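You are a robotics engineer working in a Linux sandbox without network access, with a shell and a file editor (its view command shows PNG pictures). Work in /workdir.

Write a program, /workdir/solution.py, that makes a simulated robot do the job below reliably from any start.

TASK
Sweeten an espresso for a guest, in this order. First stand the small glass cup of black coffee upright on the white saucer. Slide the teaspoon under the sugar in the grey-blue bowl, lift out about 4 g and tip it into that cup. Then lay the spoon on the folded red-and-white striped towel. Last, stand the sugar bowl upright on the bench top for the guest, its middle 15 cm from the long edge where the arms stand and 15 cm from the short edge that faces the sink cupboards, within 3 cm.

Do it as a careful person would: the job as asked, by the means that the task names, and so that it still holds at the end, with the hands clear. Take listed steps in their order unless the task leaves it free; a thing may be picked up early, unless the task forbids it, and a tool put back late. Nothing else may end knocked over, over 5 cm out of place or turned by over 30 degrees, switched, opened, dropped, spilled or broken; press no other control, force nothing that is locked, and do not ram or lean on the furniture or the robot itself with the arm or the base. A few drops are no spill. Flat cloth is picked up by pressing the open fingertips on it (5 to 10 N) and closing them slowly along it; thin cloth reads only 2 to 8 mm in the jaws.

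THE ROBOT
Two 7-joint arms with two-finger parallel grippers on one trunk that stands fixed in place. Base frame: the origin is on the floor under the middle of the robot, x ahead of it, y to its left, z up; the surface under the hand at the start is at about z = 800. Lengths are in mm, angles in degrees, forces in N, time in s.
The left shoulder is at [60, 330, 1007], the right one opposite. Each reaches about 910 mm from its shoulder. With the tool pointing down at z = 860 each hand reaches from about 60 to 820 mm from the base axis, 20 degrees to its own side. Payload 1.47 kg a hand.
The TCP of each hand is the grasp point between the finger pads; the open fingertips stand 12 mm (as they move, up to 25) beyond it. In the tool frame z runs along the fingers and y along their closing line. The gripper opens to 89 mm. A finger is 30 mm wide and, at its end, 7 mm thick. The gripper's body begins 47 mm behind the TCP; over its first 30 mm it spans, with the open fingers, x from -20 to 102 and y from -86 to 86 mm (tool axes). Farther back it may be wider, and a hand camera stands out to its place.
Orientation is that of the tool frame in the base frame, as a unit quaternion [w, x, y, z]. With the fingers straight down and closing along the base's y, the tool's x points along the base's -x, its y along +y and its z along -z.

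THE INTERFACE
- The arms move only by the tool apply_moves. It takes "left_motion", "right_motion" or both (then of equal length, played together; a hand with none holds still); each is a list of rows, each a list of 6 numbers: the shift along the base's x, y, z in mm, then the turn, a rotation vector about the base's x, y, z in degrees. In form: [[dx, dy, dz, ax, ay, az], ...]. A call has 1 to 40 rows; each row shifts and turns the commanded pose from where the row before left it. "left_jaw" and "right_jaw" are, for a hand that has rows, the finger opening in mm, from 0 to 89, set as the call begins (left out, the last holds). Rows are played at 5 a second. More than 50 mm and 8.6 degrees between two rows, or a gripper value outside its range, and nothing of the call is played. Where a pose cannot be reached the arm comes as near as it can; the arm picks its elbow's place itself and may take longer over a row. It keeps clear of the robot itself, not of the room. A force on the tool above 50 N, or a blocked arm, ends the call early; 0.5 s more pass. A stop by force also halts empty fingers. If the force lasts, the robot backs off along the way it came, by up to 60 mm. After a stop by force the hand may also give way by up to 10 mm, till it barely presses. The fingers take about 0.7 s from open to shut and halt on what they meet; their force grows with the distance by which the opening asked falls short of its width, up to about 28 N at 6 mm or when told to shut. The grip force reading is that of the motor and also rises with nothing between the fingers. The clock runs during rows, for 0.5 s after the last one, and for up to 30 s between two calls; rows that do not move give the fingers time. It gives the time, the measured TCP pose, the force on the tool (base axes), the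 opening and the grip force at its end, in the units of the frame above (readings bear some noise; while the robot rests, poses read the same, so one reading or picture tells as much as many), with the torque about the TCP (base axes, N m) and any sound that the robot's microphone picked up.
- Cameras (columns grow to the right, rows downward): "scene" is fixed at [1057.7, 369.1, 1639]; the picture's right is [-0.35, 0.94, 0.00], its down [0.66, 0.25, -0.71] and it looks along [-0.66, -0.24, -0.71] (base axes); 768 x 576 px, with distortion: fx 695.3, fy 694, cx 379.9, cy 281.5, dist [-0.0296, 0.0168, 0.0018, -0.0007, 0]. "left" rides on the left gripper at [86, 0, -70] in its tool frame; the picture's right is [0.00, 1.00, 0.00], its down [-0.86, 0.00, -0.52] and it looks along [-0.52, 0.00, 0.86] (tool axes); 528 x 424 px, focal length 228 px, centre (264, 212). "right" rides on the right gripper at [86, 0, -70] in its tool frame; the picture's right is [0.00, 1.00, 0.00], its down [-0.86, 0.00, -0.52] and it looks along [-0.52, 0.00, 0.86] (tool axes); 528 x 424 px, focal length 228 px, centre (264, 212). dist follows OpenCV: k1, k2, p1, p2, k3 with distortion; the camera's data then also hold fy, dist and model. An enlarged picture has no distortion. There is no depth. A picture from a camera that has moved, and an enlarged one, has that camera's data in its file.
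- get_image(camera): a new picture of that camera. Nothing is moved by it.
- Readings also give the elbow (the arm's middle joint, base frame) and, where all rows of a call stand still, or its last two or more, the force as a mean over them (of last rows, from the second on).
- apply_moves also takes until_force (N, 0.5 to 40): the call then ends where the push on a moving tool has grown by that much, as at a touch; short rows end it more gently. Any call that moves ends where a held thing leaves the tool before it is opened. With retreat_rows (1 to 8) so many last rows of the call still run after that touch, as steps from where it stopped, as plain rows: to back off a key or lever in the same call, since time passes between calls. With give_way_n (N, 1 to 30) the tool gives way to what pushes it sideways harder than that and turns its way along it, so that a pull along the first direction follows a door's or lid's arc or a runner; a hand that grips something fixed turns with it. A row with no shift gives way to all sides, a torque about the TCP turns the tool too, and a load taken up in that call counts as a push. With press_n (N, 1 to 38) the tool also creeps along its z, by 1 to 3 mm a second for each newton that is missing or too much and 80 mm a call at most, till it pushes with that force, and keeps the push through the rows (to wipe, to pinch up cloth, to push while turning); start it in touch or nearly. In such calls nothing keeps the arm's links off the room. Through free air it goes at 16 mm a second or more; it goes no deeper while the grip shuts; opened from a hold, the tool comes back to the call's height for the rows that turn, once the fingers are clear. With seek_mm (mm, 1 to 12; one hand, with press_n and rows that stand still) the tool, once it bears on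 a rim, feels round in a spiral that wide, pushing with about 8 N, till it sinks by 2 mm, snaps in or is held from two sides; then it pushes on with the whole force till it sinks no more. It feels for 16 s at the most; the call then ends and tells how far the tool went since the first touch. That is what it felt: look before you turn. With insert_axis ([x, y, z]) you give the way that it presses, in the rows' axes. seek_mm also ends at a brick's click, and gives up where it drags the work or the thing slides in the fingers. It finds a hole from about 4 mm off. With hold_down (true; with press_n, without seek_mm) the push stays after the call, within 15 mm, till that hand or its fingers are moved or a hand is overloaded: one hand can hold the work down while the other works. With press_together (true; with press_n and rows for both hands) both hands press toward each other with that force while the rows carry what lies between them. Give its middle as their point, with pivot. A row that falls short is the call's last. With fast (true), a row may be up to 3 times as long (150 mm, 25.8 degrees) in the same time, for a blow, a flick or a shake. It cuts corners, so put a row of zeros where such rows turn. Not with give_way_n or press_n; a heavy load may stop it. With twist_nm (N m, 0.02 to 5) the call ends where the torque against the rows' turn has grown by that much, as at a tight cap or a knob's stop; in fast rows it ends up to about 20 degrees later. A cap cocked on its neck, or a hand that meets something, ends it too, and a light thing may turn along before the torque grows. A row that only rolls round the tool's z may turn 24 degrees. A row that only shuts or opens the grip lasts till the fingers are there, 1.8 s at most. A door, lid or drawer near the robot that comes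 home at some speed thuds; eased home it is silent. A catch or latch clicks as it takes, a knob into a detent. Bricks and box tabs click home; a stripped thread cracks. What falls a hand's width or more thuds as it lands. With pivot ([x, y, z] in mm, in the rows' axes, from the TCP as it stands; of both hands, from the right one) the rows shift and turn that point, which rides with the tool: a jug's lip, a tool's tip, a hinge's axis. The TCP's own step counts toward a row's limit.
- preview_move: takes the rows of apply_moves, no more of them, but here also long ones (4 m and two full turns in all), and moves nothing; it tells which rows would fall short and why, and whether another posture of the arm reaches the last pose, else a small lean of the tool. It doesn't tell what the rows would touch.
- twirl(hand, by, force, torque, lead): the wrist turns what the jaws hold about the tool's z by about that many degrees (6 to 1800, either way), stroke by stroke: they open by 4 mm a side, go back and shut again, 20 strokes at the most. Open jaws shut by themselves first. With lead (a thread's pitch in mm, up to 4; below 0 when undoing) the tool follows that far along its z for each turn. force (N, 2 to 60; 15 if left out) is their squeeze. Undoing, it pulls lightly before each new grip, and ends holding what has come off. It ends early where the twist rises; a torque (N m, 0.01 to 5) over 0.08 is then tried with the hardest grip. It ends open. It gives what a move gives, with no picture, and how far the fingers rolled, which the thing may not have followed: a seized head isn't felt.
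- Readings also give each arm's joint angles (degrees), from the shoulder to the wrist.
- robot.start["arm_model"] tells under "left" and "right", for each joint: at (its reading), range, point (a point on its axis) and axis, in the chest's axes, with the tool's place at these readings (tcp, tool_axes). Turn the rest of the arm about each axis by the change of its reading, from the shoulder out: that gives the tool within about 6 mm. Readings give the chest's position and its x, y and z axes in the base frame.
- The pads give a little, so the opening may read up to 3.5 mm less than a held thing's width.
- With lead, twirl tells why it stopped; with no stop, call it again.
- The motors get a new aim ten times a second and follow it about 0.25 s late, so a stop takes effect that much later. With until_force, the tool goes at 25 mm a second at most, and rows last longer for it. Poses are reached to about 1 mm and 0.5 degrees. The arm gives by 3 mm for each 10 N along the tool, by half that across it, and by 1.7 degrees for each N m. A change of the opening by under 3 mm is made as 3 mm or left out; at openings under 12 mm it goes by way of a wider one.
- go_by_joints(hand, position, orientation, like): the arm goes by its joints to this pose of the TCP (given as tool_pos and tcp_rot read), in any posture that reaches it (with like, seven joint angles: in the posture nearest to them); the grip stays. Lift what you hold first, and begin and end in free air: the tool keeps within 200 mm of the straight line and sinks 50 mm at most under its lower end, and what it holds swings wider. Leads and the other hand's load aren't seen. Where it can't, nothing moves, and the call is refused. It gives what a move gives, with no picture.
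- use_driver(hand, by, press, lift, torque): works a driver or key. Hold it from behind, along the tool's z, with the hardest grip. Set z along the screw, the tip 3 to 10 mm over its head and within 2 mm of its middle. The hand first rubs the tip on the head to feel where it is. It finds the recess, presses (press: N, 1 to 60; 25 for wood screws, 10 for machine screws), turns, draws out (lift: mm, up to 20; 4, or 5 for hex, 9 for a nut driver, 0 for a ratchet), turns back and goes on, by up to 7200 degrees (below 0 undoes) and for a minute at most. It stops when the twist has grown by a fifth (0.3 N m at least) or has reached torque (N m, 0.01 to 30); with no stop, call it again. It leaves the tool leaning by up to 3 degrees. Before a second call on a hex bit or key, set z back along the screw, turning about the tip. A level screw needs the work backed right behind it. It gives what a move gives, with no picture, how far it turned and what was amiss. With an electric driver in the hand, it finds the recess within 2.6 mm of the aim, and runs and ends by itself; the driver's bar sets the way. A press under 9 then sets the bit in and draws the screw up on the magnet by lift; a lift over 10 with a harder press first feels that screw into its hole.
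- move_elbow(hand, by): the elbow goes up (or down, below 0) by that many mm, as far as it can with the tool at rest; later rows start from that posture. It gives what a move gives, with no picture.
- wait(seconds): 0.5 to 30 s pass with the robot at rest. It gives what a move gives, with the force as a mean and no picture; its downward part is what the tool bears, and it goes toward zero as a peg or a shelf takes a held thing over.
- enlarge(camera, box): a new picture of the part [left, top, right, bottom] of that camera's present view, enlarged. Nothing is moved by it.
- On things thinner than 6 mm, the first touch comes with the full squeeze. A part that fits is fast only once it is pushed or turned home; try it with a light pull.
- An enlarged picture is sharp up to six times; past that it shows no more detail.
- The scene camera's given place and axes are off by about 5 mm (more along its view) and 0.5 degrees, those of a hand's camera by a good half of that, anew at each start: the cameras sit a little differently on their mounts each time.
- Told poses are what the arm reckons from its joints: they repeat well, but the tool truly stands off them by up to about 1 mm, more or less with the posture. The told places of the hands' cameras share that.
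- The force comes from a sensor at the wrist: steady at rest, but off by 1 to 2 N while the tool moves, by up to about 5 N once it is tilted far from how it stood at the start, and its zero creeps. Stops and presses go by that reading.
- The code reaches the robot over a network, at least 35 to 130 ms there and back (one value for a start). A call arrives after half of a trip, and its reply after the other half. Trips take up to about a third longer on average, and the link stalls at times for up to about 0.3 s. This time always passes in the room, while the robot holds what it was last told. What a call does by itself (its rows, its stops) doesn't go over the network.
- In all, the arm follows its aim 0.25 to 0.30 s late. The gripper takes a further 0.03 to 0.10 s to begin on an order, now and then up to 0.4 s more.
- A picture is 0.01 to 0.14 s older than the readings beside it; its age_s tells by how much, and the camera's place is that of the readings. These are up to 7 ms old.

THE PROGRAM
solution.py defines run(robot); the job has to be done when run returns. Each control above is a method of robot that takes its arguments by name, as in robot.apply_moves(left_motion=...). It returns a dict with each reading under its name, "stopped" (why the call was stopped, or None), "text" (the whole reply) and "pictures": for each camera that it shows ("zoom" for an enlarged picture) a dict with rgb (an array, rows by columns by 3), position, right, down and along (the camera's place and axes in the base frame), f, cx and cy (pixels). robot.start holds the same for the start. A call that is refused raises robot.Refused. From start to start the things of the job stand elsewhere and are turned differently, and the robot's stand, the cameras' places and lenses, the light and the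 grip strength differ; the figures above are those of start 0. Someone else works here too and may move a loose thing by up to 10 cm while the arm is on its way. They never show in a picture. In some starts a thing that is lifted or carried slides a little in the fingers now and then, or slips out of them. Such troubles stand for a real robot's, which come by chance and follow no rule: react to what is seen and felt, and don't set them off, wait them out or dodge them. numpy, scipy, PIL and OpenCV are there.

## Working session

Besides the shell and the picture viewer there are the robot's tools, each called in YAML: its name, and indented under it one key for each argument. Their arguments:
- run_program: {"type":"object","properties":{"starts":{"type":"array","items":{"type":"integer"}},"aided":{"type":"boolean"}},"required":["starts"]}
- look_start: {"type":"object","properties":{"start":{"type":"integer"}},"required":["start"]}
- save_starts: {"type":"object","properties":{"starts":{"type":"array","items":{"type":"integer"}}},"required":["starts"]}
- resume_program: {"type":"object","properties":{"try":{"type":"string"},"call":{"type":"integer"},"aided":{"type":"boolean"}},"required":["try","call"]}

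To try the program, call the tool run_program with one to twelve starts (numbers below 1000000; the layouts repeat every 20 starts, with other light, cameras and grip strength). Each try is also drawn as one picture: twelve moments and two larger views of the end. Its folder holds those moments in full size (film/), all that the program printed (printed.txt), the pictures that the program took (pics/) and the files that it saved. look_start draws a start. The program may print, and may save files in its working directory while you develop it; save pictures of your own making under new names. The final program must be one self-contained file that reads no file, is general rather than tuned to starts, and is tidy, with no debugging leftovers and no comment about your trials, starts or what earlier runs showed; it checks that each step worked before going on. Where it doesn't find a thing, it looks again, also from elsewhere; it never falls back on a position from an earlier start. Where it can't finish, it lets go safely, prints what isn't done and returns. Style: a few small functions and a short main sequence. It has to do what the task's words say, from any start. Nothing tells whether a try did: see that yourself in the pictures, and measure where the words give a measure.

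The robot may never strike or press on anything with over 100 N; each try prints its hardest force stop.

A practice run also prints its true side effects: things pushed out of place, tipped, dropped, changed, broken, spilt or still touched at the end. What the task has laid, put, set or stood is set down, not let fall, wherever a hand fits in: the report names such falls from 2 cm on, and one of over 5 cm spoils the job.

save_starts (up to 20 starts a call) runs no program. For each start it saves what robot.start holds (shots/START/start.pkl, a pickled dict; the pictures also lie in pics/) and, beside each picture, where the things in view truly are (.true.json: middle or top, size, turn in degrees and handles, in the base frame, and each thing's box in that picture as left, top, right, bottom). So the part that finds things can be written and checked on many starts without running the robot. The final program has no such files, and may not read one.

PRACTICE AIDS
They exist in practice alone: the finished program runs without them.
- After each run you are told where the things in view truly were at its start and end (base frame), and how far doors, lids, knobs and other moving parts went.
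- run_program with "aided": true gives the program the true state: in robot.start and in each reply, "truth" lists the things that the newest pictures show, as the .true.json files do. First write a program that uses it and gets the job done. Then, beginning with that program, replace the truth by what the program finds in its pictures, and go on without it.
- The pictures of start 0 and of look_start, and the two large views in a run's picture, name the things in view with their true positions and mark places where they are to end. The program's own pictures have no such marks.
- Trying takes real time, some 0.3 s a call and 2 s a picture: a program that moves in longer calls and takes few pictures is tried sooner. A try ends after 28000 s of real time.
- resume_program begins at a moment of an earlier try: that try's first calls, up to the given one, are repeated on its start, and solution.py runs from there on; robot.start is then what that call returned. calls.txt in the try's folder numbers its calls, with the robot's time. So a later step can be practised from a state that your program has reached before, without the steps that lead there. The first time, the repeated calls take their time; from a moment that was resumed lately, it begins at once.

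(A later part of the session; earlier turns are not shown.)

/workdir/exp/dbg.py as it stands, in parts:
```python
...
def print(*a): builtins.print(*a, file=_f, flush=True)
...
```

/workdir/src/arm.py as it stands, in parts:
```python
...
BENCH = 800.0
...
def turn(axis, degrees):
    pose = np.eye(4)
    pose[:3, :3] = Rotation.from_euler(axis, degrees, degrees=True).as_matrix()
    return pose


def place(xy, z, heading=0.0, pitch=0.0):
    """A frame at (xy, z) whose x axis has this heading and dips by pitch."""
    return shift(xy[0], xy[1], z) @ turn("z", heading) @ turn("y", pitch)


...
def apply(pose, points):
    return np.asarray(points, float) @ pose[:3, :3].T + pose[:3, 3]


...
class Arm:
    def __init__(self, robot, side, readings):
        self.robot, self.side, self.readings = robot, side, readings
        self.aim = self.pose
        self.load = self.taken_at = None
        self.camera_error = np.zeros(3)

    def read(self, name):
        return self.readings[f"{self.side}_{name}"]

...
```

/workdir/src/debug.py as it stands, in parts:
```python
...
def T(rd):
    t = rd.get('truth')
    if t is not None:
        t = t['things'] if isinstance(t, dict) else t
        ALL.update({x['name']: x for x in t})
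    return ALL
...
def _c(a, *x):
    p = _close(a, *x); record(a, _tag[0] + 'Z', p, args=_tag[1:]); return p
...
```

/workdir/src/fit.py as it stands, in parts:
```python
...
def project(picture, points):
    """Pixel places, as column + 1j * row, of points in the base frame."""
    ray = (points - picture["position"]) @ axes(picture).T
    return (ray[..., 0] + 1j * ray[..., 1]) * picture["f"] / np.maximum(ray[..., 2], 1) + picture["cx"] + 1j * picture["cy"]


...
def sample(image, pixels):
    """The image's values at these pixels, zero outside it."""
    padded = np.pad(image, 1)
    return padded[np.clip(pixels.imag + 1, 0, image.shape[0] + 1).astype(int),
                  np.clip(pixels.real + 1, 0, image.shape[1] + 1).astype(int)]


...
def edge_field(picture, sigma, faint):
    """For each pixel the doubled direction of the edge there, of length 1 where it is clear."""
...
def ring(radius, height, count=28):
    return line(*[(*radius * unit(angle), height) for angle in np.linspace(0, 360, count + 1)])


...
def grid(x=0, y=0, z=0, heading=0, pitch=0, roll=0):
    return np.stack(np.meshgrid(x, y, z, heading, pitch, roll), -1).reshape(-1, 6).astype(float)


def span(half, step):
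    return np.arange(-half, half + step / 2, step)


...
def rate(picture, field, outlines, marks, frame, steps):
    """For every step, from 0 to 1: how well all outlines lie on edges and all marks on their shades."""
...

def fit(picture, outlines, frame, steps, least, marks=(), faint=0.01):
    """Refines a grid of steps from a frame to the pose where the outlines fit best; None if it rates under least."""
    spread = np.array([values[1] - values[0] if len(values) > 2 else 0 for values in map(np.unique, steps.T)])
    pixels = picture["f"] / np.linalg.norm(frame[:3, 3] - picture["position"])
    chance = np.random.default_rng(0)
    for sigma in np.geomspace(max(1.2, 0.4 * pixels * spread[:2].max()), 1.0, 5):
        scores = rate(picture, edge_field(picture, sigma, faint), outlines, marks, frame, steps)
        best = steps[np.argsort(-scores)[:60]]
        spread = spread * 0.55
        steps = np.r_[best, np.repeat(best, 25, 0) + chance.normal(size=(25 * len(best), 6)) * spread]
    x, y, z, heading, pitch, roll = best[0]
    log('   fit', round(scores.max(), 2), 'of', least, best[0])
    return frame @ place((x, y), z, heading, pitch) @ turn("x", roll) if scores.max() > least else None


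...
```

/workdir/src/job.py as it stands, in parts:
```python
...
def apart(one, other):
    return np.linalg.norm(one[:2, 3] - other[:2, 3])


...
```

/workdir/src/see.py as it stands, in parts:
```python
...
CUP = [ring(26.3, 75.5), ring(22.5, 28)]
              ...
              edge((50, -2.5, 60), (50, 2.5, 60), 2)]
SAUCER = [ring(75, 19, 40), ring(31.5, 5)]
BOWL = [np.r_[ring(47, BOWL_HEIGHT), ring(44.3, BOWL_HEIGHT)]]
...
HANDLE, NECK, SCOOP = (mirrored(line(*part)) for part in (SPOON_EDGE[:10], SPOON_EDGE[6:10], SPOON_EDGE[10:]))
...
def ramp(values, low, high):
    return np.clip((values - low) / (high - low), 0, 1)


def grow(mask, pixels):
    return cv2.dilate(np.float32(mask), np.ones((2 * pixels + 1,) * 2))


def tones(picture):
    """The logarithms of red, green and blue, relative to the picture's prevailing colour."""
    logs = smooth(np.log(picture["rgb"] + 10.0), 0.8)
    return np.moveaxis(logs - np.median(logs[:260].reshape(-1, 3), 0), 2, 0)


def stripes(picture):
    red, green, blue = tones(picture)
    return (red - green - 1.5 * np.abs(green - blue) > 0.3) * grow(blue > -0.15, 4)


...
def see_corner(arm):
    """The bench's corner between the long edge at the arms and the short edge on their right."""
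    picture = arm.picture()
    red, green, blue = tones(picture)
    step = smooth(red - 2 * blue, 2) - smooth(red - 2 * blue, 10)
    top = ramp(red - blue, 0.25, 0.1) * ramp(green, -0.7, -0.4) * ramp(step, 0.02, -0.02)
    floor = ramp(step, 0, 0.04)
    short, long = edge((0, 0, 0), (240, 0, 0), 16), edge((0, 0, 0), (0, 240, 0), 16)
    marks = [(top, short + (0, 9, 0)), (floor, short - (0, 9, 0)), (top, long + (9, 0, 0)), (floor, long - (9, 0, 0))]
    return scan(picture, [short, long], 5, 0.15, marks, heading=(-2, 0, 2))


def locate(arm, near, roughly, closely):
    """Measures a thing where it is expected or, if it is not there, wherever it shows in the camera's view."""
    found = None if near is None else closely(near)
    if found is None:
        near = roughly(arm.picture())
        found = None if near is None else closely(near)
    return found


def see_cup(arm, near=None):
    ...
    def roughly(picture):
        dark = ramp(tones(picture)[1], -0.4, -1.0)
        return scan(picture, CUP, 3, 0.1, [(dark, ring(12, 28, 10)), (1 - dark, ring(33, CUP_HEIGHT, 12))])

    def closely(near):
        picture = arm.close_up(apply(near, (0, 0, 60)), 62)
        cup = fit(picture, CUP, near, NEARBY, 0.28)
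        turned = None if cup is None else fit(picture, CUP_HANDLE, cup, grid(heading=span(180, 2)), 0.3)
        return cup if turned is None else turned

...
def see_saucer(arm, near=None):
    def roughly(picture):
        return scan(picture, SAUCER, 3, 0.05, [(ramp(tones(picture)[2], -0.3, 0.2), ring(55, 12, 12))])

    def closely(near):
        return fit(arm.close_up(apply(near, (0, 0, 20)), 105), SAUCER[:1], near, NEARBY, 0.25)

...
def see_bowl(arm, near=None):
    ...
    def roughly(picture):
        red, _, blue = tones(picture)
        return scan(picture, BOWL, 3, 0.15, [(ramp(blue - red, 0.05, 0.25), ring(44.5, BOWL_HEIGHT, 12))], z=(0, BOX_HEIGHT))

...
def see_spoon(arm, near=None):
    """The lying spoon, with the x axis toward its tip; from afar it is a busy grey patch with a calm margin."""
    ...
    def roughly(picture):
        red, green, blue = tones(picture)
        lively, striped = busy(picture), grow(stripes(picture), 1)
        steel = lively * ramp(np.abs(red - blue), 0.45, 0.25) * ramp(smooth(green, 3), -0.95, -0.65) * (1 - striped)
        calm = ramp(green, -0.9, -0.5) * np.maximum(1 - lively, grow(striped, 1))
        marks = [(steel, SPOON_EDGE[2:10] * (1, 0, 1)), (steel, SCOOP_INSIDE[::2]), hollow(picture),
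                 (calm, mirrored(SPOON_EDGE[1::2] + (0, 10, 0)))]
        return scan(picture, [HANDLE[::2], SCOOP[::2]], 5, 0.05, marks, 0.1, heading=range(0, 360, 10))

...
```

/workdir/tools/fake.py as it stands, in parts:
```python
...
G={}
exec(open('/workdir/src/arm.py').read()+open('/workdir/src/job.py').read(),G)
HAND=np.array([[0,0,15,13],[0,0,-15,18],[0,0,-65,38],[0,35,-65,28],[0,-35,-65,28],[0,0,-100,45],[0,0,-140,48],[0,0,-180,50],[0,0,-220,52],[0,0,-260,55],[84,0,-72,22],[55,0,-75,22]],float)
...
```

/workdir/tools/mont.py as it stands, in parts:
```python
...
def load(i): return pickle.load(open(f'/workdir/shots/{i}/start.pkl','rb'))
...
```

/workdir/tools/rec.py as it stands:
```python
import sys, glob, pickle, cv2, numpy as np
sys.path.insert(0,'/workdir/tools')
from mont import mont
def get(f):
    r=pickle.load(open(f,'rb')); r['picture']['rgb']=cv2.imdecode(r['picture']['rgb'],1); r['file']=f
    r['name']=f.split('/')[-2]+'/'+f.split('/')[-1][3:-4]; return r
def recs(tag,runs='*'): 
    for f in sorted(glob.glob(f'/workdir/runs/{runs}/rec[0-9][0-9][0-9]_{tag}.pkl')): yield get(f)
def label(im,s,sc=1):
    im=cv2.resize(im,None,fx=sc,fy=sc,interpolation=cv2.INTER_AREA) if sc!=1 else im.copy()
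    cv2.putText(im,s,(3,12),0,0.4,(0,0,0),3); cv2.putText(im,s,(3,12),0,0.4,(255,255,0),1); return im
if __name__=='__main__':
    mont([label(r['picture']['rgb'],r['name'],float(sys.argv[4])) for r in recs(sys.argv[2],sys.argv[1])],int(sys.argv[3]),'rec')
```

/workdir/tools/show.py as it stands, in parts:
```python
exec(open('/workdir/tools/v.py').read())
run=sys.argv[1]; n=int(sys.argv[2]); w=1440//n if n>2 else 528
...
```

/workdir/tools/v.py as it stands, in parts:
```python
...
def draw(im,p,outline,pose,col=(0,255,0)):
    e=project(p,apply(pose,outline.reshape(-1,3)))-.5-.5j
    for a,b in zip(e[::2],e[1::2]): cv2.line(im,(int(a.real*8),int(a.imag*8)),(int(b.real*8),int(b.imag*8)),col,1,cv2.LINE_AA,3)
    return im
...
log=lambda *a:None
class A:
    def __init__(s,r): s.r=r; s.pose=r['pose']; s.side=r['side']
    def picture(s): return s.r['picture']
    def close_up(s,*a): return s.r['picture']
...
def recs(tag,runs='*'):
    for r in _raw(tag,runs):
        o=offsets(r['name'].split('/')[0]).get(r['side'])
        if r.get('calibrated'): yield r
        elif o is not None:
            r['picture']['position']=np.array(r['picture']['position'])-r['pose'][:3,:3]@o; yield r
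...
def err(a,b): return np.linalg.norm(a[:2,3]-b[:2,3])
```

View /workdir/view/a.png

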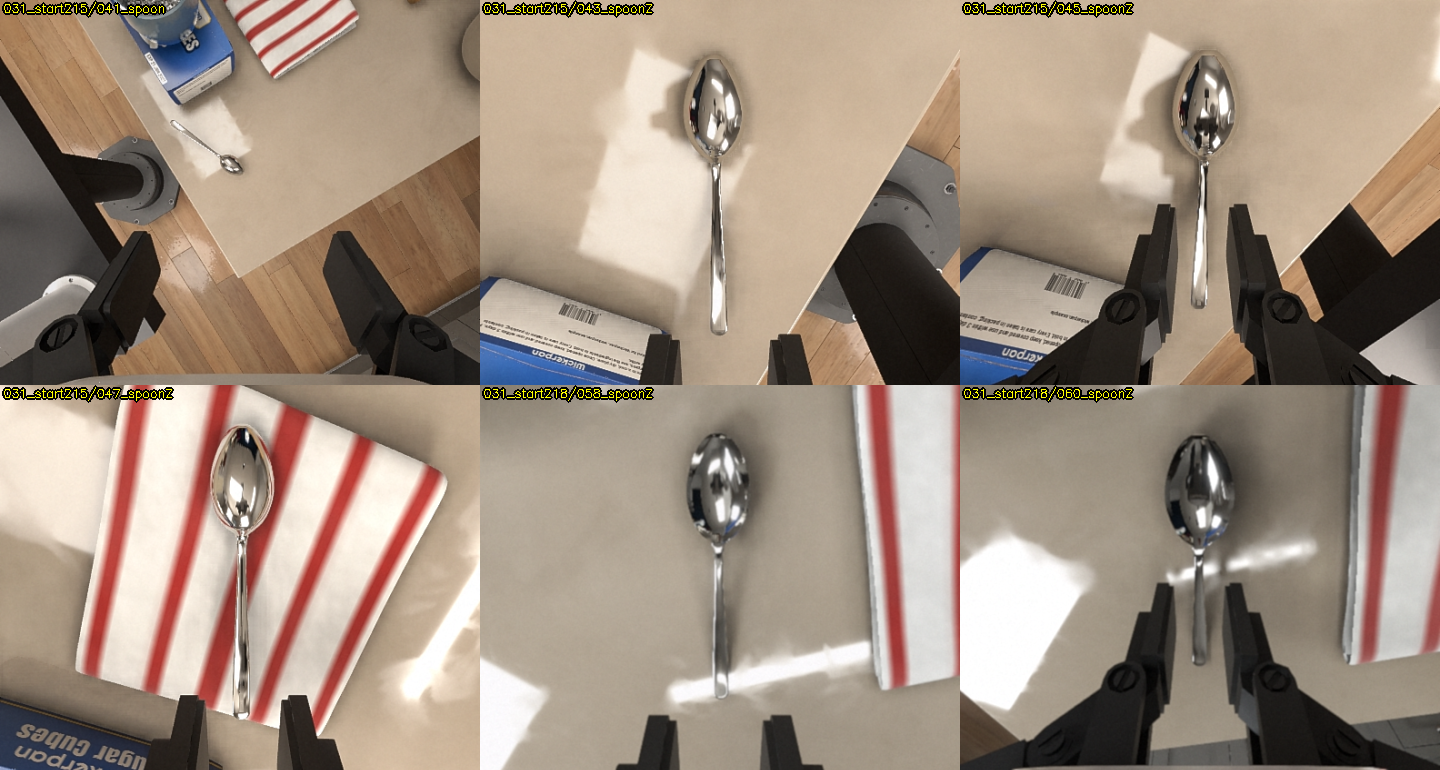

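```bash
cd /workdir && grep -H "held thing left" runs/*/log.txt | cut -c1-150; grep -c . runs/029_start27/log.txt; grep -n -B6 -A12 "held thing left" runs/029_start27/log.txt | cut -c1-170 | head -90; ls runs/029_start27 | tail -30
```

```text
runs/007_start6/log.txt:stopped stopped in row 1 (right hand): the held thing left the tool; the commanded pose is now the measured one
runs/007_start6/log.txt:  [0, 0, 100] 19.9 [-1. 80. 99.] yaw -26 tilt 19 w 0.0 [-0.1, 0.0, 0.1] [-0.02, -0.01, -0.01] stopped in row 1 (right hand): t
runs/007_start8/log.txt:stopped stopped in row 4 (right hand): the held thing left the tool; the commanded pose is now the measured one
runs/007_start8/log.txt:  [0, 0, 100] 29.2 [ 15.  -4. 116.] yaw -6 tilt 6 w 0.0 [-0.2, 0.0, 0.1] [0.0, -0.04, 0.0] stopped in row 4 (right hand): the 
runs/007_start8/log.txt:stopped stopped in row 9 (right hand): the held thing left the tool; the commanded pose is now the measured one
runs/007_start8/log.txt:  [0, 0, 100] 130.5 [-35.  -3. 117.] yaw 5 tilt 176 w 0.0 [-0.4, 0.1, -0.2] [-0.02, -0.07, 0.0] stopped in row 9 (right hand):
runs/008_start6/log.txt:stopped stopped in row 5 (right hand): the held thing left the tool; the commanded pose is now the measured one
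runs/017_start100/log.txt:   56.1 r [ 378. -271.  852.] h 93 F [-0.1, -0.2, 0.1] w 0.0 [ 26 -18 -16 156  -7  42 -78] ez 1301 stopped in row 14 (right 
runs/017_start100/log.txt:   79.4 r [ 420. -278.  855.] h -48 F [0.1, 0.2, 0.2] w 0.0 [  6 -10   2 148   0  42  56] ez 1305 stopped in row 23 (right h
runs/017_start100/log.txt:   104.7 l [455. 334. 999.] h -56 F [-0.5, 0.0, 0.1] w 40.0 [-23 -24   6 142  43  60 -95] ez 1296 stopped in row 1 (right ha
runs/018_start100/log.txt:turn stopped in row 3 (right hand): the held thing left the tool; the commanded pose is now the measured one 64.0 [-3.4  6. 
runs/020_start121/log.txt:   71.9 r [ 424. -365.  850.] h 29 F [0.0, 0.5, -0.8] w 0.0 [ 27 -11 -33 148  -9  41 -28] ez 1303 stopped in row 23 (right h
runs/020_start121/log.txt:   145.9 r [ 479. -331.  848.] h -14 F [0.1, -0.1, -0.6] w 0.0 [ 21   1 -22 137   0  42  13] ez 1299 stopped in row 5 (right
runs/020_start121/log.txt:   172.8 l [ 450.  390. 1048.] h -46 F [0.7, 0.6, 0.5] w 88.8 [ 39 -43 -48 136 -11  58 -47] ez 1244 stopped in row 1 (right 
runs/020_start125/log.txt:   59.1 r [ 474. -265.  848.] h 179 F [0.2, 0.2, -0.1] w 0.0 [  47    2  -38  137    1   42 -171] ez 1299 stopped in row 6 (
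runs/020_start125/log.txt:   196.3 r [ 656. -259.  862.] h 7 F [-0.1, -0.2, 0.0] w 0.0 [ 30  29 -27 101  18  47 -11] ez 1240 stopped in row 6 (right h
runs/021_start142/log.txt:   76.3 l [ 450.  391. 1048.] h -46 F [0.1, 0.0, -0.1] w 88.8 [ 152   26 -175  134   32   65  -82] ez 1293 stopped in row 1 
runs/021_start142/log.txt:   127.0 l [ 512. -278.  944.] h -65 F [0.3, -0.2, 0.5] w 0.0 [ 86  49 -50  79  67  41 -50] ez 1175 stopped in row 1 (left h
runs/025_start167/log.txt:   63.1 l [ 459. -235.  942.] h -65 F [0.1, 0.2, -0.3] w 0.0 [ 95  35 -48  99  64  31 -54] ez 1227 stopped in row 6 (left ha
runs/026_start147/log.txt:   37.5 r [ 478. -278.  848.] h 150 F [0.2, 0.0, 0.1] w 0.0 [  46    2  -38  137    2   42 -144] ez 1298 stopped in row 4 (r
runs/026_start187/log.txt:   42.4 r [ 482. -278.  847.] h 0 F [-0.2, -0.1, -0.1] w 0.0 [ 46   3 -39 136   3  42   5] ez 1298 stopped in row 23 (right 
runs/027_start147/log.txt:   61.8 l [ 461. -231.  942.] h -65 F [0.5, -0.3, 0.5] w 0.0 [ 95  35 -49  99  64  32 -54] ez 1228 stopped in row 6 (left ha
runs/027_start147/log.txt:   448.8 l [648. 278. 926.] h -17 F [0.4, 0.2, 0.6] w 0.0 [ 160  -58 -118   55  134  -73 -171] ez 1141 stopped in row 10 (le
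runs/027_start187/log.txt:   40.4 r [ 481. -276.  848.] h 151 F [-0.1, -0.2, 0.0] w 0.0 [  46    2  -39  136    2   42 -145] ez 1298 stopped in row 4 
runs/027_start187/log.txt:   98.0 r [ 479. -276.  847.] h 142 F [-0.2, -0.9, -0.3] w 0.0 [  46    2  -39  136    2   42 -137] ez 1298 stopped in row 4
runs/027_start187/log.txt:   207.5 l [628. 274. 930.] h -23 F [0.2, -0.4, -0.2] w 0.0 [ 147  -71  -84   77   98  -84 -157] ez 1106 stopped in row 13 (
runs/028_start47/log.txt:   65.5 l [ 462. -228.  943.] h -65 F [0.7, -0.5, -0.5] w 0.0 [ 95  34 -49 100  65  31 -56] ez 1230 stopped in row 1 (left ha
runs/028_start47/log.txt:   117.5 r [ 484. -279.  850.] h -65 F [0.4, -0.2, -0.1] w 0.0 [ 25   3 -20 134   8  45  64] ez 1297 stopped in row 1 (right 
runs/028_start47/log.txt:   221.1 l [590. 170. 946.] h -24 F [0.2, 0.1, -2.3] w 0.0 [132 -65 -91 142  35 -68 -95] ez 1130 stopped in row 23 (left hand
runs/029_start27/log.txt:   64.1 l [ 452. -165.  965.] h -71 F [0.3, -1.5, -0.2] w 0.0 [100  22 -55 111  58  33 -62] ez 1267 stopped in row 4 (left ha
runs/030_start206/log.txt:   83.9 r [ 482. -277.  847.] h -45 F [0.0, -0.3, 0.2] w 0.0 [ 22   2 -15 136   1  42  51] ez 1298 stopped in row 5 (right h
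runs/030_start206/log.txt:   242.4 r [ 500. -277.  862.] h -11 F [0.2, -0.2, 0.2] w 0.0 [ 20   1 -12 136  -2  39  20] ez 1299 stopped in row 8 (right 
runs/030_start208/log.txt:   77.4 r [ 574. -353.  848.] h 43 F [0.4, -0.1, 0.3] w 0.0 [ 125  -30 -122  115  -32   53  -24] ez 1248 stopped in row 1 (r
runs/030_start209/log.txt:   260.5 l [ 402. -231.  882.] h -66 F [-0.4, 0.0, 0.8] w 0.0 [ 97  32 -38 109  85  15 -75] ez 1232 stopped in row 11 (left 
runs/030_start209/log.txt:   314.5 r [ 446. -282.  864.] h 2 F [-0.3, 0.2, -0.3] w 0.0 [ -8 -10  16 148   3  37   3] ez 1304 stopped in row 10 (right 
runs/031_start213/log.txt:   147.5 l [ 457. -230.  922.] h -65 F [-0.2, -0.1, 0.6] w 0.0 [ 95  36 -47 101  69  29 -59] ez 1224 stopped in row 5 (left 
runs/031_start215/log.txt:   38.9 l [627. 345. 904.] h -50 F [0.3, -0.1, 0.3] w 0.0 [-12  14   2 118  49  40 -96] ez 1279 stopped in row 7 (left hand)
runs/031_start215/log.txt:   241.8 l [ 505. -234.  955.] h -68 F [0.5, -0.2, -0.1] w 0.0 [ 88  39 -48  91  58  35 -55] ez 1213 stopped in row 7 (left 
312
53-   59.0 r [ 482. -293.  861.] h -65 F [-0.1, -0.1, 0.0] w 24.0 [ 48  19 -58 122  41  72  32] ez 1274 
54-   60.6 r [ 490. -410.  997.] h -65 F [0.0, 0.2, 0.1] w 24.0 [ 36  17 -65 101  31  96  30] ez 1280 
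55-   rec 11 held_spoonZ
56-   fit 0.72 of 0.25 [ 2.2  1.   0.   0.  -1.7 -3. ]
57-SEE held_spoon [ 2.2  1.  -0. ] [ 0.  -1.7 -3. ] 0.24 [-0.8 -0.8  0.3]
58-   62.7 l [ 455. -235.  942.] h -65 F [0.3, -1.5, 0.0] w 9.2 [ 96  35 -49 100  64  31 -54] ez 1229 
59:   64.1 l [ 452. -165.  965.] h -71 F [0.3, -1.5, -0.2] w 0.0 [100  22 -55 111  58  33 -62] ez 1267 stopped in row 4 (left hand): the held thing left the tool; the com
60-TROUBLE the spoon slipped out of the left hand
61-   65.3 l [ 453. -165.  965.] h -71 F [0.1, -1.5, 0.1] w 12.0 [100  22 -55 111  58  33 -62] ez 1267 
62-   66.8 l [ 442. -138. 1005.] h -71 F [0.3, -1.3, -0.1] w 12.0 [108  12 -62 115  44  32 -54] ez 1289 
63-   67.6 l [ 442. -138. 1010.] h -71 F [0.4, -1.2, -0.2] w 12.0 [109  11 -63 115  43  33 -53] ez 1290 
64-   71.0 l [ 449.  391. 1048.] h -46 F [0.3, -1.2, -0.4] w 88.8 [ 50 -54 -54 135 -25  62 -35] ez 1203 
65-   ELBOW 72.7 l [ -1 -28 -17 135  20  60 -72] ez 1289 None
66-   73.9 r [ 490. -410.  996.] h -65 F [0.0, 0.2, 0.2] w 36.0 [ 36  17 -65 101  31  96  30] ez 1280 
67-   75.4 r [ 499. -430. 1040.] h -65 F [0.1, 0.1, 0.2] w 36.0 [ 29  21 -63  90  32 105  29] ez 1273 
68-   76.2 r [ 499. -430. 1040.] h -65 F [0.2, 0.1, 0.1] w 36.0 [ 29  21 -63  90  32 105  29] ez 1273 
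69-   80.0 r [ 465. -424. 1048.] h 32 F [-0.4, -0.2, -0.5] w 88.8 [ 49 -54 -55 135 -31  58 -23] ez 1205 
70-   ELBOW 81.7 r [  0 -27 -20 136  16  54 -60] ez 1290 None
71-STEP calib
rec037_spoonZ.pkl
rec038_spoonZ.pkl
rec039_spoon.pkl
rec040_spoonZ.pkl
rec041_bowl.pkl
rec042_bowlZ.pkl
rec043_spoon.pkl
rec044_spoonZ.pkl
rec045_spoonZ.pkl
rec046_spoonZ.pkl
rec047_spoonZ.pkl
rec048_spoon.pkl
rec049_spoonZ.pkl
rec050_spoonZ.pkl
rec051_spoonZ.pkl
rec052_spoonZ.pkl
rec053_spoonZ.pkl
rec054_spoon.pkl
rec055_spoonZ.pkl
rec056_spoonZ.pkl
rec057_spoonZ.pkl
rec058_spoon.pkl
rec059_spoonZ.pkl
rec060_spoonZ.pkl
rec061_spoonZ.pkl
rec062_spoonZ.pkl
rec063_spoonZ.pkl
rec064_spoonZ.pkl
rec065_spoonZ.pkl
solution.py
```

```bash
cd /workdir && cp -r src exp/src_v3 && python - <<'E'
import re
s=open('src/fit.py').read()
i=s.index('def fit(')
s=s[:i]+'''def blur_for(picture, frame, millimetres):
    return max(1.2, 0.4 * millimetres * picture["f"] / np.linalg.norm(frame[:3, 3] - picture["position"]))


def fit(picture, outlines, frame, steps, least, marks=(), faint=0.01):
    """Refines a grid of steps from a frame to the pose where the outlines fit best; None if it rates under least."""
    spread = np.array([values[1] - values[0] if len(values) > 2 else 0 for values in map(np.unique, steps.T)])
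    chance = np.random.default_rng(0)
    for sigma in np.geomspace(blur_for(picture, frame, spread[:2].max()), 1.0, 5):
        scores = rate(picture, edge_field(picture, sigma, faint), outlines, marks, frame, steps)
        best = steps[np.argsort(-scores)[:60]]
        spread = spread * 0.55
        steps = np.r_[best, np.repeat(best, 25, 0) + chance.normal(size=(25 * len(best), 6)) * spread]
    x, y, z, heading, pitch, roll = best[0]
    log('   fit', round(scores.max(), 2), 'of', least, best[0])
    return frame @ place((x, y), z, heading, pitch) @ turn("x", roll) if scores.max() > least else None


def scan(picture, corner, outlines, spacing, least, marks, faint=0.01, **others):
    """Yields the likeliest places of outlines on the bench beyond a corner, from a grid so many mm apart."""
    frame = place(picture["position"], BENCH)
    reach = 1.3 * (picture["position"][2] - BENCH)
    steps = grid(span(reach, spacing), span(reach, spacing), **others)
    points = apply(frame, steps[:, :3])
    steps = steps[sample(np.ones(picture["rgb"].shape[:2], bool), project(picture, points)) & (points[:, :2] > corner).all(1)]
    scores = rate(picture, edge_field(picture, blur_for(picture, frame, spacing), faint), outlines, marks, frame, steps)
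    for _ in range(3 if len(steps) else 0):
        around = np.linalg.norm(steps[:, :2] - steps[scores.argmax(), :2], axis=1) < 30
        scores[around] = 0
        found = fit(picture, outlines, frame, steps[around], least, marks, faint)
        if found is not None:
            yield found
'''
open('src/fit.py','w').write(s)
s=open('src/arm.py').read()
s=s.replace("        self.camera_error = np.zeros(3)\n","        self.camera_error = np.zeros(3)\n        self.corner = np.full(2, -np.inf)\n")
open('src/arm.py','w').write(s)
s=open('src/see.py').read()
s=s.replace("return scan(picture, [short, long], 5, 0.15, marks, heading=(-2, 0, 2))","return next(scan(picture, arm.corner, [short, long], 5, 0.15, marks, heading=(-2, 0, 2)), None)")
s=s.replace('''    found = None if near is None else closely(near)
    if found is None:
        near = roughly(arm.picture())
        found = None if near is None else closely(near)
    return found
''','''    found = None if near is None else closely(near)
    if found is None:
        found = next((pose for pose in map(closely, roughly(arm.picture())) if pose is not None), None)
    return found
''')
s=s.replace("scan(picture, CUP","scan(picture, arm.corner, CUP").replace("scan(picture, BOWL","scan(picture, arm.corner, BOWL").replace("scan(picture, [HANDLE","scan(picture, arm.corner, [HANDLE")
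s=s.replace("SAUCER = [ring(75, 19, 40), ring(31.5, 5)]","SAUCER = [ring(75, 19, 40)]")
s=s.replace('''        return scan(picture, SAUCER, 3, 0.05, [(ramp(tones(picture)[2], -0.3, 0.2), ring(55, 12, 12))])''',
'''        white = ramp(tones(picture)[2], -0.3, 0.2) * (1 - grow(stripes(picture), 3))
        return scan(picture, arm.corner, SAUCER, 3, 0.1, [(white, ring(65, 15, 20))])''').replace("SAUCER[:1]","SAUCER")
open('src/see.py','w').write(s)
s=open('tools/v.py').read()
s=s.replace("s.side=r['side']\n","s.side=r['side']; s.corner=CORNER(r)\n")
s=s.replace("class A:","""_c={}
def CORNER(r):
    run=r['name'].split('/')[0]; n=int(run.split('start')[1])%20
    if not _c:
        import json
        for k in range(20):
            t=json.load(open(glob.glob(f'/workdir/shots/{k}/pics/*scene*.true.json')[0])); t=t['things'] if isinstance(t,dict) else t
            _c[k]=np.array([x for x in t if x['name']=='sugar box'][0]['centre'][:2])-(120,380)
    return _c[n]
class A:""")
open('tools/v.py','w').write(s)
E
ls shots | head -30 | tr '\n' ' '; ls shots/0 shots/0/pics
cat > exp/u1.py <<'E'
exec(open('/workdir/tools/v.py').read())
sc=[]
def log(*a):
    if a[0]=='   fit': sc.append(float(a[1]))
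k=sys.argv[1]; see=globals()['see_'+k]; tr=globals()['t'+k]
locate=lambda a,n,r,c:list(r(a.picture()))
for r in recs(k,sys.argv[2]):
    try: T=tr(r)
    except KeyError: continue
    px=project(r['picture'],T[:3,3]); sc.clear(); t=time.time(); C=see(A(r))
    print(r['name'],'px',int(px.real),int(px.imag),sc,[int(err(c,T)) for c in C],round(time.time()-t,1))
E
python exp/u1.py saucer '03*'
```

```text
0 1 10 11 12 13 14 15 16 17 18 19 2 3 4 5 6 7 8 9 shots/0:
pics
start.pkl

shots/0/pics:
000_left.json
000_left.png
000_left.true.json
000_right.json
000_right.png
000_right.true.json
000_scene.json
000_scene.png
000_scene.true.json
030_start200/004_saucer px 265 260 [0.9, 0.43, 0.3] [3, 5, 14] 1.5
030_start201/004_saucer px 378 165 [0.94, 0.94, 0.14] [2, 2, 332] 1.0
030_start203/004_saucer px 257 222 [0.78, 0.78, 0.27] [2, 2, 7] 1.0
030_start204/004_saucer px 342 254 [0.59, 0.16, 0.16] [1, 56, 145] 1.2
030_start205/004_saucer px 340 164 [0.93, 0.17, 0.14] [4, 145, 185] 0.9
030_start206/004_saucer px 212 256 [0.63, 0.13, 0.63] [2, 100, 2] 1.0
030_start208/004_saucer px 258 264 [0.89, 0.28, 0.23] [3, 11, 49] 1.2
030_start209/004_saucer px 293 297 [0.92, 0.88, 0.17] [1, 2, 149] 0.9
030_start209/012_saucer px 293 297 [0.92, 0.73, 0.63] [1, 4, 2] 1.1
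031_start210/004_saucer px 236 352 [0.83, 0.83, 0.2] [1, 1, 159] 1.0
031_start210/006_saucer px 131 414 [0.19, 0.16, 0.16] [147, 279, 381] 1.0
031_start210/008_saucer px 275 315 [0.8, 0.8, 0.8] [1, 1, 1] 1.4
031_start210/010_saucer px 276 361 [0.78, 0.78, 0.2] [1, 1, 159] 0.8
031_start210/012_saucer px 235 351 [0.74, 0.74, 0.23] [3, 3, 19] 1.1
031_start210/022_saucer px 234 350 [0.82, 0.21, 0.82] [2, 17, 2] 1.5
031_start210/024_saucer px 130 415 [0.17, 0.18, 0.15] [148, 537, 282] 1.3
031_start210/026_saucer px 276 316 [0.83, 0.83, 0.82] [1, 1, 1] 1.2
031_start210/028_saucer px 275 361 [0.82, 0.82, 0.21] [1, 1, 157] 1.3
031_start210/030_saucer px 234 351 [0.73, 0.73, 0.26] [3, 3, 15] 1.3
031_start210/032_saucer px 131 413 [0.2, 0.17, 0.15] [146, 538, 279] 1.1
031_start210/034_saucer px 274 317 [0.83, 0.83, 0.18] [1, 1, 17] 1.0
031_start210/036_saucer px 275 361 [0.76, 0.72, 0.19] [1, 2, 158] 1.0
031_start210/038_saucer px 233 352 [0.77, 0.77, 0.3] [3, 3, 12] 1.0
031_start210/040_saucer px 129 414 [0.19, 0.18, 0.14] [147, 538, 283] 1.2
031_start210/042_saucer px 275 316 [0.85, 0.85, 0.85] [1, 0, 1] 1.2
031_start210/044_saucer px 275 362 [0.77, 0.77, 0.19] [1, 1, 159] 1.0
031_start212/004_saucer px 272 271 [0.92, 0.21, 0.3] [1, 52, 11] 1.6
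031_start213/004_saucer px 235 277 [0.85, 0.85, 0.13] [0, 0, 91] 1.4
031_start214/004_saucer px 370 274 [0.55, 0.17, 0.17] [2, 270, 200] 1.0
031_start215/004_saucer px 351 212 [0.87, 0.18, 0.87] [3, 162, 3] 1.3
031_start215/012_saucer px 350 212 [0.87, 0.17, 0.87] [2, 162, 2] 1.3
031_start216/004_saucer px 261 226 [0.83, 0.83, 0.2] [1, 1, 19] 1.3
031_start217/004_saucer px 360 224 [0.71, 0.19, 0.16] [3, 473, 268] 1.3
031_start218/004_saucer px 372 247 [0.56, 0.16, 0.15] [2, 258, 111] 1.1
031_start219/004_saucer px 338 229 [0.72, 0.2, 0.72] [1, 19, 1] 1.4
```

```bash
cd /workdir && sed -i 's/axis=1) < 30$/axis=1) < 45/' src/fit.py && sed -i 's/SAUCER, 3, 0.1, /SAUCER, 3, 0.22, /' src/see.py && python exp/u1.py spoon '03*'
```

```text
030_start200/016_spoon px 155 186 [0.17, 0.13, 0.08] [2, 303, 221] 6.7
030_start201/017_spoon px 263 259 [0.21, 0.08, 0.06] [1, 304, 488] 5.8
030_start203/017_spoon px 343 201 [0.24, 0.13, 0.07] [5, 224, 176] 5.4
030_start203/022_spoon px 389 196 [0.15, 0.03, 0.05] [6] 1.6
030_start204/016_spoon px 292 290 [0.31, 0.08, 0.08] [1, 239, 356] 6.0
030_start205/016_spoon px 213 150 [0.22, 0.06, 0.2] [3, 53, 3] 4.7
030_start206/016_spoon px 268 243 [0.24, 0.07, 0.06] [1, 334, 218] 5.3
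030_start206/023_spoon px 262 194 [0.34, 0.07, 0.07] [1, 145, 286] 5.5
030_start206/038_spoon px 265 183 [0.26, 0.06, 0.06] [2, 135, 151] 7.5
030_start208/016_spoon px 351 204 [0.23, 0.08, 0.08] [1, 280, 271] 8.3
030_start208/023_spoon px 351 208 [0.2, 0.09, 0.07] [1, 273, 228] 7.2
030_start209/024_spoon px 232 226 [0.24, 0.14, 0.09] [1, 251, 306] 10.2
030_start209/041_spoon px 226 199 [0.12, 0.13, 0.08] [229, 0, 251] 6.8
030_start209/047_spoon px 240 203 [0.18, 0.13, 0.09] [6, 212, 282] 6.1
031_start212/016_spoon px 294 127 [0.23, 0.14, 0.06] [5, 168, 157] 5.3
031_start213/016_spoon px 235 134 [0.3, 0.07, 0.3] [4, 183, 5] 5.2
031_start213/021_spoon px 86 263 [0.09, 0.09, 0.1] [164, 185, 0] 1.9
031_start213/024_spoon px 113 201 [0.21, 0.22, 0.21] [252, 1, 253] 4.9
031_start213/028_spoon px 251 186 [0.43, 0.07, 0.07] [2, 123, 123] 6.0
031_start213/036_spoon px 258 187 [0.38, 0.07, 0.07] [2, 129, 129] 5.0
031_start214/016_spoon px 200 245 [0.25, 0.13, 0.13] [2, 285, 309] 5.5
031_start214/020_spoon px 277 299 [0.05, 0.05, 0.03] [] 1.6
031_start214/023_spoon px 300 294 [0.1, 0.09, 0.05] [46, 261] 4.3
031_start214/027_spoon px 164 194 [0.26, 0.14, 0.14] [2, 272, 272] 5.1
031_start215/024_spoon px 225 177 [0.28, 0.06, 0.06] [2, 260, 127] 4.3
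031_start215/041_spoon px 230 162 [0.35, 0.06, 0.06] [1, 103, 240] 4.4
031_start216/016_spoon px 305 197 [0.25, 0.08, 0.06] [2, 201, 136] 4.8
031_start217/016_spoon px 230 313 [0.2, 0.07, 0.1] [3, 384, 322] 5.8
031_start218/016_spoon px 300 185 [0.07, 0.08, 0.05] [161, 2] 5.2
031_start218/018_spoon px 340 285 [0.09, 0.09, 0.1] [228, 81, 8] 8.0
031_start218/020_spoon px 343 293 [0.14, 0.08, 0.07] [2, 82, 230] 5.8
031_start218/022_spoon px 219 250 [0.1, 0.06, 0.05] [306, 309] 5.8
031_start218/025_spoon px -157 151 [0.02, 0.02, 0.0] [] 0.9
031_start218/029_spoon px 299 185 [0.06, 0.07, 0.05] [264, 162] 5.3
031_start218/031_spoon px 338 284 [0.1, 0.09, 0.11] [227, 83, 6] 8.5
031_start218/034_spoon px -6 126 [0.04, 0.04, 0.04] [] 1.8
031_start218/038_spoon px 300 188 [0.07, 0.07, 0.06] [265, 3, 159] 5.4
031_start218/040_spoon px 341 286 [0.1, 0.09, 0.09] [228, 80, 7] 8.7
031_start218/043_spoon px -12 116 [0.05, 0.04, 0.04] [] 1.7
031_start218/047_spoon px 299 187 [0.07, 0.06, 0.05] [266, 159, 221] 5.3
031_start218/049_spoon px 339 284 [0.09, 0.09, 0.08] [226, 6, 82] 8.7
031_start218/052_spoon px -8 120 [0.04, 0.04, 0.04] [] 2.0
031_start218/056_spoon px 300 188 [0.07, 0.06, 0.08] [160, 267, 1] 5.5
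031_start219/017_spoon px 301 121 [0.28, 0.07, 0.07] [4, 131, 143] 5.3
```

```bash
cd /workdir && cat > exp/u2.py <<'E'
exec(open('/workdir/tools/v.py').read())
sc=[]
def log(*a):
    if a[0]=='   fit': sc.append(float(a[1]))
locate=lambda a,n,r,c:list(r(a.picture())); ims=[]
for k in sys.argv[1:]:
    rr,k=k.split(':'); r=get(glob.glob(f'/workdir/runs/{rr}/rec{int(k):03d}_*.pkl')[0]); p=r['picture']; im=p['rgb'].copy(); sc.clear()
    if r['tag']=='spoon':
        for c in see_spoon(A(r)): draw(im,p,np.r_[HANDLE,SCOOP],c)
    ims.append(label(im,r['name']+str(sc),480/528))
ims+=[ims[0]*0]*(-len(ims)%3)
cv2.imwrite('/workdir/view/a.png',np.vstack([np.hstack(ims[k:k+3]) for k in range(0,len(ims),3)])[...,::-1])
E
python exp/u2.py 031_start213:20 031_start213:21 031_start213:24 031_start214:19 031_start214:20 031_start214:23 030_start209:41 029_start27:39 029_start27:43; sed -n 1,400p runs/031_start213/log.txt | awk '/STEP sweeten/{f=1} f' | head -48 | cut -c1-120;  sed -n 1,400p runs/031_start214/log.txt | awk '/STEP sweeten/{f=1} f' | head -40 | cut -c1-120
```

```text
STEP sweeten
   50.3 r [ 449. -168. 1048.] h 63 F [-1.1, 0.2, -0.3] w 88.9 [ 45 -29 -27 137   8  50 -49] ez 1285 
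   rec 14 bowl
   fit 0.62 of 0.15 [-12.9  94.   54.    0.    0.    0. ]
   rec 15 bowlZ
   fit 0.61 of 0.3 [ 0.1 -0.1  0.   0.   0.   0. ]
SEE bowl [448.3 -50.7 854. ] 0 err [-1.7 -0.7]
   53.1 r [ 447. -327. 1048.] h 59 F [-1.2, 0.6, -0.7] w 88.9 [ 36 -37 -40 136   1  59 -60] ez 1265 
   rec 16 spoon
   fit 0.3 of 0.05 [ 18.3 122.    0.  174.    0.    0. ]
   rec 17 spoonZ
   fit 0.74 of 0.38 [-0.5  1.   0.  -0.8  0.   0. ]
   fit 0.41 of 0.15 [0. 0. 0. 0. 0. 0.]
SEE spoon [ 478.5 -184.2  800. ] 173 err [-4.5 -0.2]
   66.5 r [ 481. -196.  951.] h 171 F [-0.4, 0.5, -1.0] w 22.0 [  96  -32  -82  126   -5   58 -156] ez 1258 
   rec 18 spoonZ
   fit 0.62 of 0.38 [-5.4 -0.6  0.  -0.   0.   0. ]
   fit 0.41 of 0.15 [0. 0. 0. 0. 0. 0.]
SEE spoon [ 483.9 -184.3  800. ] 173 err [ 0.9 -0.3]
   70.9 r [ 487. -195.  867.] h 170 F [-0.4, 0.2, -0.8] w 22.0 [ 110  -34 -100  129   -8   48 -158] ez 1244 
   rec 19 spoonZ
   fit 0.57 of 0.38 [ 0.5 -0.3  0.   0.   0.   0. ]
   fit 0.37 of 0.15 [0. 0. 0. 0. 0. 0.]
SEE spoon [ 483.5 -183.9  800. ] 173 err [0.5 0.1]
   72.7 r [ 487. -195.  844.] h 170 F [-0.2, 0.4, -0.8] w 22.0 [ 113  -36 -104  130  -10   44 -158] ez 1236 
   rec 20 spoonZ
   fit 0.18 of 0.38 [-13.6  10.5   0.   -1.    0.    0. ]
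   rec 21 spoon
   fit 0.11 of 0.05 [120.2 146.2   0.   98.1   0.    0. ]
   rec 22 spoonZ
   fit 0.38 of 0.38 [11.6  1.2  0.  -3.7  0.   0. ]
SEE spoon None
   76.5 r [ 487. -195.  952.] h 170 F [-0.5, 0.5, -1.1] w 22.0 [  99  -32  -85  124   -4   60 -156] ez 1258 
   77.2 r [ 487. -195.  952.] h 170 F [-0.8, 0.4, -1.1] w 22.0 [  99  -32  -85  124   -4   60 -156] ez 1258 
   rec 23 spoonZ
   fit 0.18 of 0.38 [-18.6 -16.6   0.  -15.6   0.    0. ]
   rec 24 spoon
   fit 0.21 of 0.05 [ 63.1 108.5   0.  257.    0.    0. ]
   rec 25 spoonZ
   fit 0.46 of 0.38 [10.7 -6.9  0.   2.   0.   0. ]
   fit 0.06 of 0.15 [0. 0. 0. 0. 0. 0.]
SEE spoon None
TROUBLE the spoon was lost from sight
   83.1 l [ 449.  390. 1048.] h -46 F [0.1, -0.1, 0.4] w 88.9 [ 19 -33 -34 136   7  58 -62] ez 1276 
   83.8 l [ 450.  391. 1048.] h -46 F [0.1, -0.2, 0.3] w 88.9 [ 19 -33 -34 136   7  58 -62] ez 1277 
BY JOINTS from [ 19 -33 -34 136   7  58 -62]
   85.4 l [ 450.  391. 1048.] h -46 F [0.2, -0.1, 0.4] w 88.9 [ 19 -33 -34 136   7  58 -62] ez 1277 
   86.6 r [ 486. -196.  952.] h 171 F [-0.6, 0.2, -1.0] w 33.8 [  98  -32  -84  124   -4   59 -156] ez 1259 
STEP sweeten
   56.8 r [ 449. -168. 1047.] h 63 F [-0.4, -0.4, 0.2] w 88.8 [ 63 -36 -42 137  -7  50 -37] ez 1267 
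   rec 14 bowl
   fit 0.7 of 0.15 [-58.8 145.9  54.    0.    0.    0. ]
   rec 15 bowlZ
   fit 0.61 of 0.3 [-0.2  0.   0.   0.   0.   0. ]
SEE bowl [399.6  -0.1 854. ] 0 err [-0.4 -0.1]
   59.6 r [ 447. -328. 1047.] h 59 F [0.1, 0.0, 0.4] w 88.8 [ 51 -47 -50 135 -14  61 -48] ez 1233 
   rec 16 spoon
   fit 0.24 of 0.05 [-111.5    6.3    0.   263.9    0.     0. ]
   rec 17 spoonZ
   fit 0.61 of 0.38 [ 1.  -1.2  0.   2.1  0.   0. ]
   fit 0.35 of 0.15 [0. 0. 0. 0. 0. 0.]
SEE spoon [ 345.1 -300.4  800. ] -94 err [-2.9 -0.4]
   74.4 r [ 344. -300.  956.] h -94 F [0.3, -0.5, 0.0] w 22.1 [  5 -37   1 151   1  66  99] ez 1273 
   rec 18 spoonZ
   fit 0.67 of 0.38 [-0.8  3.9  0.   0.2  0.   0. ]
   fit 0.43 of 0.15 [0. 0. 0. 0. 0. 0.]
SEE spoon [ 349.1 -299.9  800. ] -94 err [1.1 0.1]
   78.9 r [ 348. -300.  871.] h -94 F [0.5, -0.2, 0.1] w 22.1 [  4 -28   2 160   1  48  99] ez 1290 
   rec 19 spoonZ
   fit 0.19 of 0.38 [ -8.9 -16.1   0.    8.3   0.    0. ]
   rec 20 spoon
   fit 0.07 of 0.05 [168.2 170.2   0.    9.8   0.    0. ]
   rec 21 spoonZ
   fit 0.38 of 0.38 [15.8  5.1  0.  -4.1  0.   0. ]
   fit 0.45 of 0.15 [0. 0. 0. 0. 0. 0.]
SEE spoon [ 531.4 -134.7  800. ] 6 err [188.4  70.3]
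   83.5 r [ 348. -301.  956.] h -94 F [0.7, -0.2, -0.1] w 22.1 [  4 -36   2 151   1  66  98] ez 1274 
   87.4 r [ 531. -135.  956.] h 6 F [0.2, -0.1, 0.3] w 22.1 [ 19   8   4 109   0  63  17] ez 1289 
   rec 22 spoonZ
   fit 0.27 of 0.38 [ 20.4   5.3   0.  -14.7   0.    0. ]
   rec 23 spoon
   fit 0.1 of 0.05 [ -27.2 -267.7    0.   170.5    0.     0. ]
   rec 24 spoonZ
   fit 0.38 of 0.38 [-9.  -2.5  0.  -5.3  0.   0. ]
SEE spoon None
TROUBLE the spoon was lost from sight
   93.4 l [ 450.  391. 1048.] h -46 F [-0.2, 0.1, 0.3] w 88.4 [ 19 -33 -34 136   7  58 -62] ez 1277 
   94.2 l [ 450.  391. 1048.] h -46 F [-0.3, 0.1, 0.2] w 88.4 [ 19 -33 -34 136   7  58 -62] ez 1277 
```

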